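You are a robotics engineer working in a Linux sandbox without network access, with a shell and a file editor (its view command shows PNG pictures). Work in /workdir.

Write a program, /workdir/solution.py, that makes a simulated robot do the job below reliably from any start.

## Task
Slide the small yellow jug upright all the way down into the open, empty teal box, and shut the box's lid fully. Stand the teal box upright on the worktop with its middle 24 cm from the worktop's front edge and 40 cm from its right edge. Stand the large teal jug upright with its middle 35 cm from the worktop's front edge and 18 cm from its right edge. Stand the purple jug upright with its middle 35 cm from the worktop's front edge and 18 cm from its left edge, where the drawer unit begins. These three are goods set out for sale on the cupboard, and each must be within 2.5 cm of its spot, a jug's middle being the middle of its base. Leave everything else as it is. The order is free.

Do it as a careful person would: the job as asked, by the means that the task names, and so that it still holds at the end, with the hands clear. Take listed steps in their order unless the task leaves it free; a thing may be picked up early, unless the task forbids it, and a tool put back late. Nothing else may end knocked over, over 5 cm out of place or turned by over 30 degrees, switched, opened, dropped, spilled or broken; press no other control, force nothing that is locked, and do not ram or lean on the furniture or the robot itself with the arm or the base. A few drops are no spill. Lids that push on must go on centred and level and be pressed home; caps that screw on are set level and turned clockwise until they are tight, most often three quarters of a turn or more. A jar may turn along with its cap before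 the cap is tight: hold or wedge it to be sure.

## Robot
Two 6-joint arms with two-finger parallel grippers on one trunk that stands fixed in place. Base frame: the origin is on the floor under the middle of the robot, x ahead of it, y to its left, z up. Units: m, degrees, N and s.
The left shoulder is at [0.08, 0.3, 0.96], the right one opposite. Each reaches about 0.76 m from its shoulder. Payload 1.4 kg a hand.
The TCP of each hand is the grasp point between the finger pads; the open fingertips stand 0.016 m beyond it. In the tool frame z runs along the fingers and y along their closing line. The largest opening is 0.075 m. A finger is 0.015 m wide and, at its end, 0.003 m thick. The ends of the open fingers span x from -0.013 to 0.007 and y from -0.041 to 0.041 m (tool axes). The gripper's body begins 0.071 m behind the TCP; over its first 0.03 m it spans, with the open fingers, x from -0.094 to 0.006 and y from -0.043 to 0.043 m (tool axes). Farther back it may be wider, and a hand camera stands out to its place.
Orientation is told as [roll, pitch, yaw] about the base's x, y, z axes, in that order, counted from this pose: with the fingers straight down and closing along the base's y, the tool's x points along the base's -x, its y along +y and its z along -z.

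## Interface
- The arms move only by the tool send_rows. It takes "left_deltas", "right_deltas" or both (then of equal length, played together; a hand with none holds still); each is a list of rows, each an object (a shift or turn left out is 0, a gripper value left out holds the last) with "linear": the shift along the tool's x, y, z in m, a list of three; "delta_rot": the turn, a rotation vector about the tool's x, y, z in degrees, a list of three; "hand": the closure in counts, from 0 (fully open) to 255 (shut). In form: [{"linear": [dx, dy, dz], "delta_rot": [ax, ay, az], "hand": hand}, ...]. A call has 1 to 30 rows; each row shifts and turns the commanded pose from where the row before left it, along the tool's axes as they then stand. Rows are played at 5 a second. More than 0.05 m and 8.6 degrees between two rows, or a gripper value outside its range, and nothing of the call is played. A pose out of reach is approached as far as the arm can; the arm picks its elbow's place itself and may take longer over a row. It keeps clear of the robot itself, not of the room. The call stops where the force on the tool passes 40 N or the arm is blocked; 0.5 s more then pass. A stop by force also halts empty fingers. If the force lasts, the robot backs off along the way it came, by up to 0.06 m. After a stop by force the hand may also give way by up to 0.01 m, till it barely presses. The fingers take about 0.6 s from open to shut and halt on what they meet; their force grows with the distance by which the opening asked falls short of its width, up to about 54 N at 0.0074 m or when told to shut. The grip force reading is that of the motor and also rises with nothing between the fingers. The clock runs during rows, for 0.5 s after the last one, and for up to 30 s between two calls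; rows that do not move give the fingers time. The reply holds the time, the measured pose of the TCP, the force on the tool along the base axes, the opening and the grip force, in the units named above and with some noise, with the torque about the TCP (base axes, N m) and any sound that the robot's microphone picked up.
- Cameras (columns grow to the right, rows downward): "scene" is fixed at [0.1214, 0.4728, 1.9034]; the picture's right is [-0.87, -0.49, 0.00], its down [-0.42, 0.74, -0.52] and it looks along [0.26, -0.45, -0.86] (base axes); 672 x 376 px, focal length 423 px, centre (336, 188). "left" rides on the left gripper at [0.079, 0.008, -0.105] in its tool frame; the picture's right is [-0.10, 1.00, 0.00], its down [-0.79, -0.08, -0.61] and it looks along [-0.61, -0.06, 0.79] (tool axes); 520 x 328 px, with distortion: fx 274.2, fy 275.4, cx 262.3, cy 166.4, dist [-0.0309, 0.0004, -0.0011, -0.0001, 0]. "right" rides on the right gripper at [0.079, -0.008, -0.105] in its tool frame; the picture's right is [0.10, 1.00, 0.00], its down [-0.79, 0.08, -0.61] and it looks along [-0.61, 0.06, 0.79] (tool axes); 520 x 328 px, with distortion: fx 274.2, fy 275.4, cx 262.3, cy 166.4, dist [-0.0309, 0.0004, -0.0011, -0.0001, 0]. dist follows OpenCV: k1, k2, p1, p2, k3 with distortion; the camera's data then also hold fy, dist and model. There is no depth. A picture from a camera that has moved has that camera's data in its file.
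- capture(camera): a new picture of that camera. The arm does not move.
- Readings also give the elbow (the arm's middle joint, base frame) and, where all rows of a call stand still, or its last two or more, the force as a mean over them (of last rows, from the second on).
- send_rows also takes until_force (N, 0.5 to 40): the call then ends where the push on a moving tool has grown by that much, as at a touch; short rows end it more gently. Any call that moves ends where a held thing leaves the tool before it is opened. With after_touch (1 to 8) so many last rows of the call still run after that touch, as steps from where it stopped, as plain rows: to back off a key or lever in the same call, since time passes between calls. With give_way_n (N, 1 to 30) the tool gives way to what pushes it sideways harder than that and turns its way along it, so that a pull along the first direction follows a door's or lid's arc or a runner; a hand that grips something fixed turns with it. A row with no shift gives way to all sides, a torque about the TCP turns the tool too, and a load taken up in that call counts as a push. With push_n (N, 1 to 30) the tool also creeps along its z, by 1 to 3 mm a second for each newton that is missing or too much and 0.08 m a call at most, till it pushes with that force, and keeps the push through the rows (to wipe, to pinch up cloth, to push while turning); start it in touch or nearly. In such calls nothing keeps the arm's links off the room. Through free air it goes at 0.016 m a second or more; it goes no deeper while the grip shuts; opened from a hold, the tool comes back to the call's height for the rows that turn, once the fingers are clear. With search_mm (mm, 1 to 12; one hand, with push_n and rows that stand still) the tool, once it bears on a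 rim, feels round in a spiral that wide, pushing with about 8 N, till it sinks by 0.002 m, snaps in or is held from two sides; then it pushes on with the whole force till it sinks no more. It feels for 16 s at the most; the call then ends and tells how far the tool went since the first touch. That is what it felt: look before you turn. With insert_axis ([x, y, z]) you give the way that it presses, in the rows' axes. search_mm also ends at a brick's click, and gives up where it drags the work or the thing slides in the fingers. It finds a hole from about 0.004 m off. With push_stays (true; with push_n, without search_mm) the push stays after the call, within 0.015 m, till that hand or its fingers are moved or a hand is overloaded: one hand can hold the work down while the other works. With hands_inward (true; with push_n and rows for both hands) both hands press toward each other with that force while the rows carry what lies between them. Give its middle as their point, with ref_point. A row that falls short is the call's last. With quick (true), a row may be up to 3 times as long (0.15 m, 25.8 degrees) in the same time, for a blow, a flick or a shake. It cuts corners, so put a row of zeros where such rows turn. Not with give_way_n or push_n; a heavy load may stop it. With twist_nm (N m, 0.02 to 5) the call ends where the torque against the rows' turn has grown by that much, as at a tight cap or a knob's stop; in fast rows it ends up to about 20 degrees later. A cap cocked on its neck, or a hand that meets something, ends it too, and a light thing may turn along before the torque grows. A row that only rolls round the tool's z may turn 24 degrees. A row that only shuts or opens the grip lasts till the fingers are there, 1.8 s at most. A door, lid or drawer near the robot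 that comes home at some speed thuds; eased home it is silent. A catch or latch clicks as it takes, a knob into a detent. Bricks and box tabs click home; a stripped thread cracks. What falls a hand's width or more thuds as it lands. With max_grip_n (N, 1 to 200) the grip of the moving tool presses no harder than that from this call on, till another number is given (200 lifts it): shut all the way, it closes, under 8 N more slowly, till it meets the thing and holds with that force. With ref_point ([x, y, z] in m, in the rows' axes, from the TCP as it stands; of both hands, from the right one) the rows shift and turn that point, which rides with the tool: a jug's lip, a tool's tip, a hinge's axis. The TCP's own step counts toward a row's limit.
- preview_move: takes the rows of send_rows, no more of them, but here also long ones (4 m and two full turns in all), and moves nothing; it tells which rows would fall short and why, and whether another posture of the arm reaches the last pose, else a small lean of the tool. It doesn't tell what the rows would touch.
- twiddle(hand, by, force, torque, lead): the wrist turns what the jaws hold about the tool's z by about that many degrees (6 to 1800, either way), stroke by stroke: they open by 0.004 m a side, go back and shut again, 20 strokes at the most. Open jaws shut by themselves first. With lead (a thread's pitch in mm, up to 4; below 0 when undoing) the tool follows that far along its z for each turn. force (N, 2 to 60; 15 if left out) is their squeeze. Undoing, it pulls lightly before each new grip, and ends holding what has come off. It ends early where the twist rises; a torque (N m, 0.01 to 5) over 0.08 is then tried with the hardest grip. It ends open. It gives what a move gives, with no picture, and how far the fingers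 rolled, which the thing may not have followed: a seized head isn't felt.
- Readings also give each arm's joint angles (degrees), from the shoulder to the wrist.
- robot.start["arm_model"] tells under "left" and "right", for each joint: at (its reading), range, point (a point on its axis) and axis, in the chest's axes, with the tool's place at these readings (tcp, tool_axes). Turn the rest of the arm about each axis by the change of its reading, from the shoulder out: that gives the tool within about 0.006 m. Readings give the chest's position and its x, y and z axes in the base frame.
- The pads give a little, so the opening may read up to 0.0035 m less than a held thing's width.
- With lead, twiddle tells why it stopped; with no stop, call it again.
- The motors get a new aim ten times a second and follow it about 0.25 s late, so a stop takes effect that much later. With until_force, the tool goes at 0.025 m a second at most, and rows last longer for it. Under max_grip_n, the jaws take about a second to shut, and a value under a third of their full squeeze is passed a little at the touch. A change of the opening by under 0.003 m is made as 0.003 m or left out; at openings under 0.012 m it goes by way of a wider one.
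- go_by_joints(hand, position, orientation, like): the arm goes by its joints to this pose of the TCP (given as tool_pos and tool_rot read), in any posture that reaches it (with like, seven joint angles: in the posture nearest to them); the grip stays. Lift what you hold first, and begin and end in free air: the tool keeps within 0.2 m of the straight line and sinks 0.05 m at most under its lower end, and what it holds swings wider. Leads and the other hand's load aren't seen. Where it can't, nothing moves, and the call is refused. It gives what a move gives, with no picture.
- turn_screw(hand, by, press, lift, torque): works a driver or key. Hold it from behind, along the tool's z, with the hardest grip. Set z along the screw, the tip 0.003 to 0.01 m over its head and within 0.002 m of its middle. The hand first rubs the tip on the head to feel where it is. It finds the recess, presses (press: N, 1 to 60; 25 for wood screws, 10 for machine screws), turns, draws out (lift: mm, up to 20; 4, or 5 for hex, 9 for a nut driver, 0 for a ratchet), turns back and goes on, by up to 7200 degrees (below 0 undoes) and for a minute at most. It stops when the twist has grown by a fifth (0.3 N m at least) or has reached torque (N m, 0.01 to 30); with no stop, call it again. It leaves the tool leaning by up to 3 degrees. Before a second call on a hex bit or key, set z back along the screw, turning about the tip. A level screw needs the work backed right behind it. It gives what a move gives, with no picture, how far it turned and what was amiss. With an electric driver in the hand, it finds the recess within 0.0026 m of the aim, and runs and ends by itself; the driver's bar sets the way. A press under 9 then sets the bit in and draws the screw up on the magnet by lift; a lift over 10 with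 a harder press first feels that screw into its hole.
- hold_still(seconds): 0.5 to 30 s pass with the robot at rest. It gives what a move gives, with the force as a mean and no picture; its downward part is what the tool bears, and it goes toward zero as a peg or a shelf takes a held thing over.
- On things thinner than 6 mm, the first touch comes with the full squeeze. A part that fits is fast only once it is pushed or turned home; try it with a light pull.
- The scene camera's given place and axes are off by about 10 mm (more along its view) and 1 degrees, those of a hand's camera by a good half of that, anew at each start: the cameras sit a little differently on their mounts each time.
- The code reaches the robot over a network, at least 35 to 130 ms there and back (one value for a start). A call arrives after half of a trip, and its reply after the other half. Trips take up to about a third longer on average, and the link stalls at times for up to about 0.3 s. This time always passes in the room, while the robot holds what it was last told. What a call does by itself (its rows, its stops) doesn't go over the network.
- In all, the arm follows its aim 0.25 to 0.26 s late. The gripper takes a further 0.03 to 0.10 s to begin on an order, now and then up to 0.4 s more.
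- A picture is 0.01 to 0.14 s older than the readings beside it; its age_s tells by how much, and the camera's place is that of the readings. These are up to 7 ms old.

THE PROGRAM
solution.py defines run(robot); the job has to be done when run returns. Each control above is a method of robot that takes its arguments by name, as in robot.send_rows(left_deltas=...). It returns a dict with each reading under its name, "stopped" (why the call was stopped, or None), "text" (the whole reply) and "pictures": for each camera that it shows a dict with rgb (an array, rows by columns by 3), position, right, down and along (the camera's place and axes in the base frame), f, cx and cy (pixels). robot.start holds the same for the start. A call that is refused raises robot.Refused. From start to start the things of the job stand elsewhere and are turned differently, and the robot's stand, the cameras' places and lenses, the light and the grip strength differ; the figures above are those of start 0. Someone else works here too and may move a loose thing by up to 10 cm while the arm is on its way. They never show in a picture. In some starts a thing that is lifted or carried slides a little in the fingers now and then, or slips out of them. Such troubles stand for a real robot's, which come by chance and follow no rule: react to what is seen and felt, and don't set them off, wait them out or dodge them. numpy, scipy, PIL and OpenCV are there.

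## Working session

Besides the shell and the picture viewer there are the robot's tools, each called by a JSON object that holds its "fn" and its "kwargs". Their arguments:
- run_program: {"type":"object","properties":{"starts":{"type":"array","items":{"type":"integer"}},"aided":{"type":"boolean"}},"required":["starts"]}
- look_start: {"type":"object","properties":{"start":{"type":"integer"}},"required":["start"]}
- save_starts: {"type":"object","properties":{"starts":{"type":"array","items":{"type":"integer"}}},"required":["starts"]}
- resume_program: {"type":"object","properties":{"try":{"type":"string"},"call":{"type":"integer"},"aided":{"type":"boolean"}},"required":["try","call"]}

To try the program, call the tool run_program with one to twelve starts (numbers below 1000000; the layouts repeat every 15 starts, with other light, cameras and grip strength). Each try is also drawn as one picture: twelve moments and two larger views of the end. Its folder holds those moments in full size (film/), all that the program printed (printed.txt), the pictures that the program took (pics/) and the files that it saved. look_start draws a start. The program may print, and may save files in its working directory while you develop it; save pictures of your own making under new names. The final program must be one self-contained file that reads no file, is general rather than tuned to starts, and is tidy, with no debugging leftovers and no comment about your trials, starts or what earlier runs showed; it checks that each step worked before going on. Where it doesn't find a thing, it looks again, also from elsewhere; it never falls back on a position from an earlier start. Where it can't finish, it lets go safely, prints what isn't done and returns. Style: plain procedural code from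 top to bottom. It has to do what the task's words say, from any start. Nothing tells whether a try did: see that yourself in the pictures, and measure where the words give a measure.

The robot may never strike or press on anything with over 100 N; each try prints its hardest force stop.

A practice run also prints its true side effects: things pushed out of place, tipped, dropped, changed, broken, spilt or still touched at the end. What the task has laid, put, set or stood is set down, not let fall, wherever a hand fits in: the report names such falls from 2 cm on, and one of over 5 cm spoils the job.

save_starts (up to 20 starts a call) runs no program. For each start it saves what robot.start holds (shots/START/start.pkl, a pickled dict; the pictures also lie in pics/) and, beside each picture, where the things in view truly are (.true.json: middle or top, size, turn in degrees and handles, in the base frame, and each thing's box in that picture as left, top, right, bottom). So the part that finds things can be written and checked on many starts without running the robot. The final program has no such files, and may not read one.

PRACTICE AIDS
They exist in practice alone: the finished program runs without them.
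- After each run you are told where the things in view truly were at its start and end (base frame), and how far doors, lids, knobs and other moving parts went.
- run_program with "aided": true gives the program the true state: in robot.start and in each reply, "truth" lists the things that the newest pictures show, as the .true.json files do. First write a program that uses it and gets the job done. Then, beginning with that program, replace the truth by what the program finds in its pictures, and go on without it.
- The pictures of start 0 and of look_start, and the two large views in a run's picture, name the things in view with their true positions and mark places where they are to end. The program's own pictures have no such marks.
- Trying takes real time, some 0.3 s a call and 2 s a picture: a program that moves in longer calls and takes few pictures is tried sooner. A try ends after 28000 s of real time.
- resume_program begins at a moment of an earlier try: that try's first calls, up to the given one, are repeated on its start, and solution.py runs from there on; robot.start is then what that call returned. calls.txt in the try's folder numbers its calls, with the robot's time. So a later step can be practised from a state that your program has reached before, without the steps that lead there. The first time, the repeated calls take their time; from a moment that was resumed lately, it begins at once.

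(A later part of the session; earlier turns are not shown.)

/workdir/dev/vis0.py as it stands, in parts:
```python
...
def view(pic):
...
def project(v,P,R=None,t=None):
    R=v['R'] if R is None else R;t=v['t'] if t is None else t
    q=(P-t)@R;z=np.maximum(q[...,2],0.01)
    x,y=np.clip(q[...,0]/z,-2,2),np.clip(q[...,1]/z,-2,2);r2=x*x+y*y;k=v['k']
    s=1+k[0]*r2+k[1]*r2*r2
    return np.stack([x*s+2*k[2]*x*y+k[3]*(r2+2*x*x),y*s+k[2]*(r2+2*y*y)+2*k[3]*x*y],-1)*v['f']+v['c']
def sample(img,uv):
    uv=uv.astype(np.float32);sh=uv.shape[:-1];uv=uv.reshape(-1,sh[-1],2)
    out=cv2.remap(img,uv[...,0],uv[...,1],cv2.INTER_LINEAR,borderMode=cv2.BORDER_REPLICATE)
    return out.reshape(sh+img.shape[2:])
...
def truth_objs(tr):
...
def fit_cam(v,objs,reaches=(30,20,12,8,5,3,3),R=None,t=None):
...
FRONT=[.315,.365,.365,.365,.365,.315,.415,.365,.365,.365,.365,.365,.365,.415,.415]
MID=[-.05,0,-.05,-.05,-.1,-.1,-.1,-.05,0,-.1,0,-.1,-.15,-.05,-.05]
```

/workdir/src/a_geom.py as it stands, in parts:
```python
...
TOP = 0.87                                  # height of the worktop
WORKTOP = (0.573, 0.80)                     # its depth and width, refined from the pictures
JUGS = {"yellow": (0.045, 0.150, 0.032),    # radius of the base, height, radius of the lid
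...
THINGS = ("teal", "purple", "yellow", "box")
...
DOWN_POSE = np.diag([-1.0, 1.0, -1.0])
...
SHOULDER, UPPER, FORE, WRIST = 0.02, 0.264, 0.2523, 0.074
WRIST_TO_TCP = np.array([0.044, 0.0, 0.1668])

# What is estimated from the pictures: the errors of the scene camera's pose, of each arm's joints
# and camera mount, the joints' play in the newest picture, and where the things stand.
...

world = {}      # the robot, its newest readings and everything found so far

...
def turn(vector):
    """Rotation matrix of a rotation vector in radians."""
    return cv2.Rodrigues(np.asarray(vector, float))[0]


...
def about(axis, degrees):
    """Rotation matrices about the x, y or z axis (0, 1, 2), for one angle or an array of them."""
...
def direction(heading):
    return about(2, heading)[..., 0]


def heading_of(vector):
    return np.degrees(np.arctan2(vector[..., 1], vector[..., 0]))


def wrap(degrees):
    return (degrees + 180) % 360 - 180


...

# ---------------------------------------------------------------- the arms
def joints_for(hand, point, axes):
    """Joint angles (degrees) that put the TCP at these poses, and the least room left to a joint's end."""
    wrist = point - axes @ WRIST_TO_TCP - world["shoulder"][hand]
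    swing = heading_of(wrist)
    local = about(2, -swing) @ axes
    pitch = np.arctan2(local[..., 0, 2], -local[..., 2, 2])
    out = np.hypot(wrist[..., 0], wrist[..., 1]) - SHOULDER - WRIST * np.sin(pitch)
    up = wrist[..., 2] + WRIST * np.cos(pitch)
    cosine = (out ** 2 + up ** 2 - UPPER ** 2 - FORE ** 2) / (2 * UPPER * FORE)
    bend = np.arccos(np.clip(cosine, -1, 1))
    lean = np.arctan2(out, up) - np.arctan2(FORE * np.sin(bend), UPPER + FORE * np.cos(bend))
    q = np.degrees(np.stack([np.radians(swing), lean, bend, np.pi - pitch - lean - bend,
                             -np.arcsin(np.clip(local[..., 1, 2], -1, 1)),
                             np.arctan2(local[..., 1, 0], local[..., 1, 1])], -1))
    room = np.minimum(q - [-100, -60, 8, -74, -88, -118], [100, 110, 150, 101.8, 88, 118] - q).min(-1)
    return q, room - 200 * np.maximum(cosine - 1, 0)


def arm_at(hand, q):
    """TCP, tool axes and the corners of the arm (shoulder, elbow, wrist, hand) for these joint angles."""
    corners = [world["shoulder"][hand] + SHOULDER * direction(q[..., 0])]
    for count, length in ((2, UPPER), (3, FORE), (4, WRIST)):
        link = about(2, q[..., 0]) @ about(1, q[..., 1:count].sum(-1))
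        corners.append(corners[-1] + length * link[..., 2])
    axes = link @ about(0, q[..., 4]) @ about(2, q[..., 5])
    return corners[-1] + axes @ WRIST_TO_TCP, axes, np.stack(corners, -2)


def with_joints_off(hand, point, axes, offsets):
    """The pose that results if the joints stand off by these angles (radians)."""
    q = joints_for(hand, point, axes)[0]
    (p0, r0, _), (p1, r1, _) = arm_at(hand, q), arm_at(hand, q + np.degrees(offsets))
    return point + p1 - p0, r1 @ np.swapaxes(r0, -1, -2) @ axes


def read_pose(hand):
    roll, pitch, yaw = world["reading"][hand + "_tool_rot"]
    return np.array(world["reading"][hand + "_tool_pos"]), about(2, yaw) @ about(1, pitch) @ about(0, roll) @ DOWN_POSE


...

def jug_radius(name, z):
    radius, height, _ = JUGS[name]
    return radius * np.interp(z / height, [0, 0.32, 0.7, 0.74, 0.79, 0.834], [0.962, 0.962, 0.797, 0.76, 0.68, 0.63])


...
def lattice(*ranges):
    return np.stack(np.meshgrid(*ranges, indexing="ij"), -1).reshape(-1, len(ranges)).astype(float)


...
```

View /workdir/z.png

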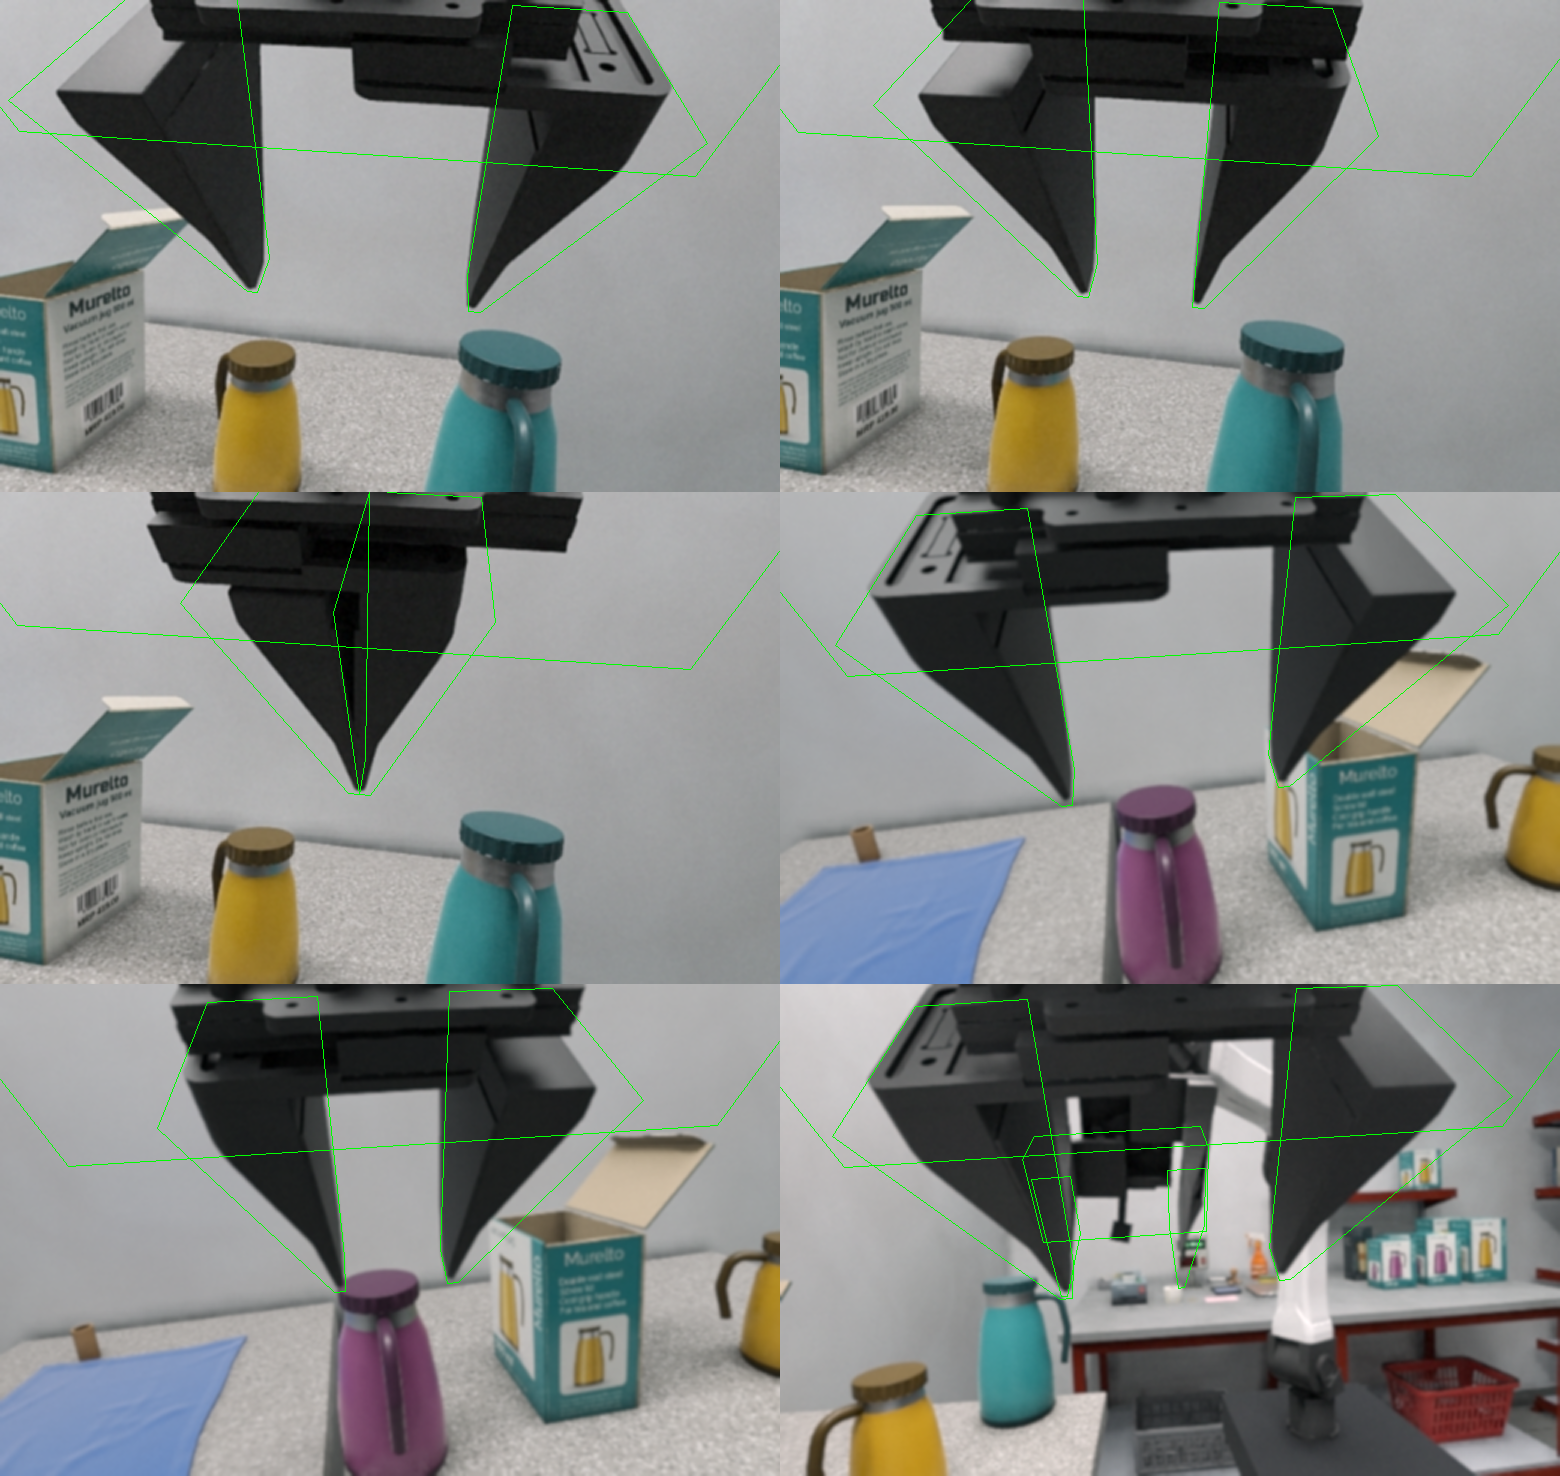

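```bash
cd /workdir; cp -r src src_old; python3 - <<'E'
s=open('src/a_geom.py').read()
a=s.index('# What is estimated from the pictures');b=s.index('world = {}')
s=s[:a]+'''# What is estimated from the pictures, with the doubt about each figure at the start:
# the scene camera's error (turn, shift); each arm's errors (joints, camera turn and shift, shoulder shift and
# lean, finger shift); the joints' play in the newest picture; each thing's pose (x, y, z, two leans, heading).
PLAY = np.radians([0.25, 0.2, 0.2, 0.3, 0.3, 0.4])
ARM_DOUBT = np.r_[np.radians([0.7, 0.8, 1.0, 2.5, 2.5, 2.5, 0.6, 0.6, 0.6]), [0.005] * 3, [0.005] * 3,
                  np.radians([0.4, 0.5]), [0.002] * 3]
ANYWHERE = np.array([0.1, 0.1, 0.0002, 0.001, 0.001, 0.5])
DOUBTS = {"scene": np.r_[np.radians([0.6, 0.6, 0.6]), 0.01, 0.01, 0.012], "left": ARM_DOUBT, "right": ARM_DOUBT,
          "play": PLAY, "top": ANYWHERE * [1, 1, 1, 1, 1, 0.004], **{name: ANYWHERE for name in THINGS}}
ENDS = np.cumsum([len(doubt) for doubt in DOUBTS.values()])
SLOT = {name: slice(end - len(DOUBTS[name]), end) for name, end in zip(DOUBTS, ENDS)}

'''+s[b:]
s=s.replace('WORKTOP = (0.573, 0.80)                     # its depth and width, refined from the pictures','DEPTH, WIDTH = 0.57, 0.80                   # its size')
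a=s.index('# ---------------------------------------------------------------- the arms');b=s.index('def jug_radius')
s=s[:a]+'''# ---------------------------------------------------------------- the arms
def joints_for(hand, point, axes):
    """Joint angles (degrees) that put the TCP at these poses; out of reach, the elbow's angle falls below 0."""
    wrist = point - axes @ WRIST_TO_TCP - world["shoulder"][hand]
    swing = heading_of(wrist)
    local = about(2, -swing) @ axes
    pitch = np.arctan2(local[..., 0, 2], -local[..., 2, 2])
    out = np.hypot(wrist[..., 0], wrist[..., 1]) - SHOULDER - WRIST * np.sin(pitch)
    up = wrist[..., 2] + WRIST * np.cos(pitch)
    cosine = (out ** 2 + up ** 2 - UPPER ** 2 - FORE ** 2) / (2 * UPPER * FORE)
    bend = np.arccos(np.clip(cosine, -1, 1)) - 3 * np.clip(cosine - 1, 0, 0.3)
    lean = np.arctan2(out, up) - np.arctan2(FORE * np.sin(bend), UPPER + FORE * np.cos(bend))
    return np.degrees(np.stack([np.radians(swing), lean, bend, np.pi - pitch - lean - bend,
                                -np.arcsin(np.clip(local[..., 1, 2], -1, 1)),
                                np.arctan2(local[..., 1, 0], local[..., 1, 1])], -1))


def arm_at(hand, q):
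    """TCP, tool axes and the corners of the arm (shoulder, elbow, wrist, hand) for these joint angles."""
    corners = [world["shoulder"][hand] + SHOULDER * direction(q[..., 0])]
    for count, length in ((2, UPPER), (3, FORE), (4, WRIST)):
        link = about(2, q[..., 0]) @ about(1, q[..., 1:count].sum(-1))
        corners.append(corners[-1] + length * link[..., 2])
    axes = link @ about(0, q[..., 4]) @ about(2, q[..., 5])
    return corners[-1] + axes @ WRIST_TO_TCP, axes, np.stack(corners, -2)


def read_pose(hand):
    roll, pitch, yaw = world["reading"][hand + "_tool_rot"]
    return np.array(world["reading"][hand + "_tool_pos"]), about(2, yaw) @ about(1, pitch) @ about(0, roll) @ DOWN_POSE


def true_pose(hand, q, error):
    """Where a hand with these errors truly is when its joints read q."""
    point, axes, _ = arm_at(hand, q + np.degrees(error[:6]))
    lean, shoulder = turn([*error[15:17], 0]), world["shoulder"][hand]
    return shoulder + error[12:15] + lean @ (point - shoulder + axes @ error[17:]), lean @ axes


def joints_to_read(hand, point, axes):
    """The joint readings at which a hand truly has these poses, and the least room left to a joint's end."""
    error, shoulder = world["x"][SLOT[hand]], world["shoulder"][hand]
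    lean = turn([*error[15:17], 0])
    q = joints_for(hand, shoulder + (point - axes @ error[17:] - shoulder - error[12:15]) @ lean, lean.T @ axes)
    q = q - np.degrees(error[:6])
    return q, np.minimum(q - JOINTS_LOW, JOINTS_HIGH - q).min(-1)


def hand_pose(hand):
    return true_pose(hand, joints_for(hand, *read_pose(hand)), world["x"][SLOT[hand]])


def finger_gap(hand):
    return world["reading"][hand + "_finger_gap"]


def hand_hulls(gap):
    """Point sets, in the tool's frame, whose convex hulls make up the fingers and the gripper's body."""
    finger = np.vstack([lattice([-0.008, 0.007], [0, 0.004], [0.017]), lattice([-0.04, 0.009], [0, 0.028], [-0.064])])
    finger = finger + [0, gap / 2, 0]
    return [finger, finger * [1, -1, 1], lattice([-0.08, 0.009], [-0.055, 0.055], [-0.066, -0.095])]


# ---------------------------------------------------------------- shapes of the things
def place_of(name):
    """Middle of a thing's base, and its heading: that of a jug's handle or the box's long side."""
    state = world["x"][SLOT[name]]
    return state[:3].copy(), wrap(np.degrees(state[5]))


def axes_of(name, x=None):
    state = (world["x"] if x is None else x)[SLOT[name]]
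    return turn([*state[3:5], 0]) @ about(2, np.degrees(state[5]))


'''+s[b:]
s=s.replace('WRIST_TO_TCP = np.array([0.044, 0.0, 0.1668])','''WRIST_TO_TCP = np.array([0.044, 0.0, 0.1668])
JOINTS_LOW, JOINTS_HIGH = np.array([-100, -60, 8, -74, -88, -118]), np.array([100, 110, 150, 101.8, 88, 118])''')
open('src/a_geom.py','w').write(s)
E
cat > dev/t11.py <<'E'
# where are the worktop's edges, with cameras fitted to the true things?
from vis0 import *
import sys
rows={}
for run in ('004_start2','004_start10'):
    s=int(run.split('start')[1]);log=pickle.load(open(f'../runs/{run}/log.pkl','rb'))
    objs=truth_objs(json.load(open(f'../shots/{s}/pics/000_scene.true.json'))['things'])
    for i,(tag,cam,r,last) in enumerate(log):
        v=view(r['pictures'][cam]);R,t,d=fit_cam(v,objs)
        good=d['ok']&(np.abs(d['r'])<1)
        if len(set(d['who'][good]))<3 or good.sum()<120: continue
        L=np.log(v['im'].mean(2)+0.15);o=np.arange(-0.04,0.0401,0.001);out=[]
        for name,base,n,tg,half in (('front',[FRONT[s],MID[s]],[-1,0],[0,1],0.38),('back',[FRONT[s]+.57,MID[s]],[1,0],[0,1],0.38),('left',[FRONT[s]+.285,MID[s]+.4],[0,1],[1,0],0.27),('right',[FRONT[s]+.285,MID[s]-.4],[0,-1],[1,0],0.27)):
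            a=np.linspace(-half,half,200);P=np.array(base)+a[:,None,None]*np.array(tg)+o[None,:,None]*np.array(n)
            P=np.concatenate([P,np.full(P.shape[:2]+(1,),TOP)],-1);uv=project(v,P,R,t);h,w=L.shape
            ins=((uv>2)&(uv<[w-3,h-3])).all(-1).all(-1)&((P[:,0]-t)@R[:,2]>0.05)
            p=sample(L,uv);ins&=(p[:,:25].min(1)>-0.3)&(sample(v['sat'],uv).max(1)<0.15)
            if ins.sum()<25: out.append('      -      ');continue
            p=p[ins].mean(0);g=p[:-2]-p[2:];k=g.argmax();k2=22+g[22:52].argmax();out.append(f'{name} {o[k+1]*1000:4.0f} {o[k2+1]*1000:3.0f} ({g[k2]:.2f})')
        print(s,i,cam,*out)
E
cd dev; python3 t11.py
```

```text
2 1 left front   11  11 (0.36) back    2   2 (0.03) left    1   1 (0.39)       -      
2 3 right       -       back   -7  -7 (0.04)       -             -      
2 4 scene front    8   8 (0.22) back    0   0 (0.11) left    1   1 (0.24) right   -4  -4 (0.07)
2 5 right       -       back    4   4 (0.05)       -             -      
2 6 right front    8   8 (0.36) back   -1  -1 (0.04) left   -2  -2 (0.11)       -      
2 7 right       -       back    9   9 (0.02) left  -28  12 (0.01)       -      
2 8 right       -       back    9   9 (0.03)       -       right   -4  -4 (0.04)
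2 9 right       -       back    1   1 (0.03)       -             -      
2 10 right       -       back    1   1 (0.06) left   -1  -1 (0.21) right   -3  -3 (0.05)
2 11 right       -       back    1   1 (0.06) left   -2  -2 (0.21) right   -3  -3 (0.05)
2 13 right       -       back    0   0 (0.06) left   -2  -2 (0.19)       -      
2 16 right       -       back    7   7 (0.05)       -             -      
2 17 right       -       back    4   4 (0.05)       -             -      
2 18 right       -       back    2   2 (0.05)       -             -      
2 19 left       -       back   -3  -3 (0.04)       -             -      
2 20 left front    9   9 (0.30) back    2   2 (0.04)       -             -      
2 23 left       -       back   -1  -1 (0.02)       -             -      
2 24 left       -       back   -1  -1 (0.05) left   -1  -1 (0.16) right   -2  -2 (0.03)
2 25 left       -       back   -1  -1 (0.05) left   -1  -1 (0.16) right   -2  -2 (0.04)
2 26 left front   11  11 (0.33) back    2   2 (0.02)       -             -      
2 27 left front    8   8 (0.30) back   -2  -2 (0.04)       -       right   -5  -5 (0.02)
2 28 left       -       back    1   1 (0.06)       -             -      
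2 29 left       -       back    1   1 (0.06)       -             -      
2 30 left       -       back    1   1 (0.04)       -             -      
2 31 left       -       back    1   1 (0.04)       -             -      
2 32 left       -       back    2   2 (0.04)       -             -      
2 36 scene front    8   8 (0.18) back    1   1 (0.11) left    1   1 (0.25) right   -3  -3 (0.07)
10 1 left       -       back   -3  -3 (0.04)       -             -      
10 3 right       -       back   -6  -6 (0.02)       -       right   -1  -1 (0.19)
10 4 scene front    6   6 (0.08) back    4   4 (0.19) left   -2  -2 (0.14) right    3   3 (0.27)
10 5 right       -       back   -4  -4 (0.03)       -             -      
10 6 right front    9   9 (0.28) back   -2  -2 (0.03) left   -3  -3 (0.07)       -      
10 9 right       -       back   -1  -1 (0.02) left   -5  -5 (0.05)       -      
10 10 right       -       back   -1  -1 (0.04) left    0   0 (0.15) right   -3  -3 (0.04)
10 11 right       -       back   -1  -1 (0.04) left    0   0 (0.15) right   -4  -4 (0.04)
10 13 right       -       back    0   0 (0.03) left   -1  -1 (0.10)       -      
10 16 right       -       back   -1  -1 (0.03)       -             -      
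10 17 right       -       back    3   3 (0.03)       -             -      
10 18 right       -       back    2   2 (0.03)       -             -      
10 19 left       -       back   -2  -2 (0.06)       -       right   39 -10 (0.03)
10 20 left front    8   8 (0.36) back   -1  -1 (0.05)       -       right   -3  -3 (0.06)
10 21 left       -       back    5   5 (0.03)       -             -      
10 23 left       -       back    5   5 (0.03)       -             -      
10 24 left       -       back   -1  -1 (0.06) left   -1  -1 (0.20)       -      
10 25 left       -       back   -1  -1 (0.06) left   -1  -1 (0.20)       -      
10 26 left       -       back   20  12 (0.02)       -       right   -3  -3 (0.04)
10 27 left       -       back   -1  -1 (0.06)       -       right   -3  -3 (0.06)
10 28 left       -       back    3   3 (0.08)       -       right   -5  -5 (0.03)
10 29 left       -       back    3   3 (0.08)       -       right   -5  -5 (0.03)
10 30 left       -       back   -6  -6 (0.05)       -             -      
10 31 left       -       back   -3  -3 (0.05)       -             -      
10 36 scene front    6   6 (0.07) back    4   4 (0.19) left   -2  -2 (0.14) right    3   3 (0.27)
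```

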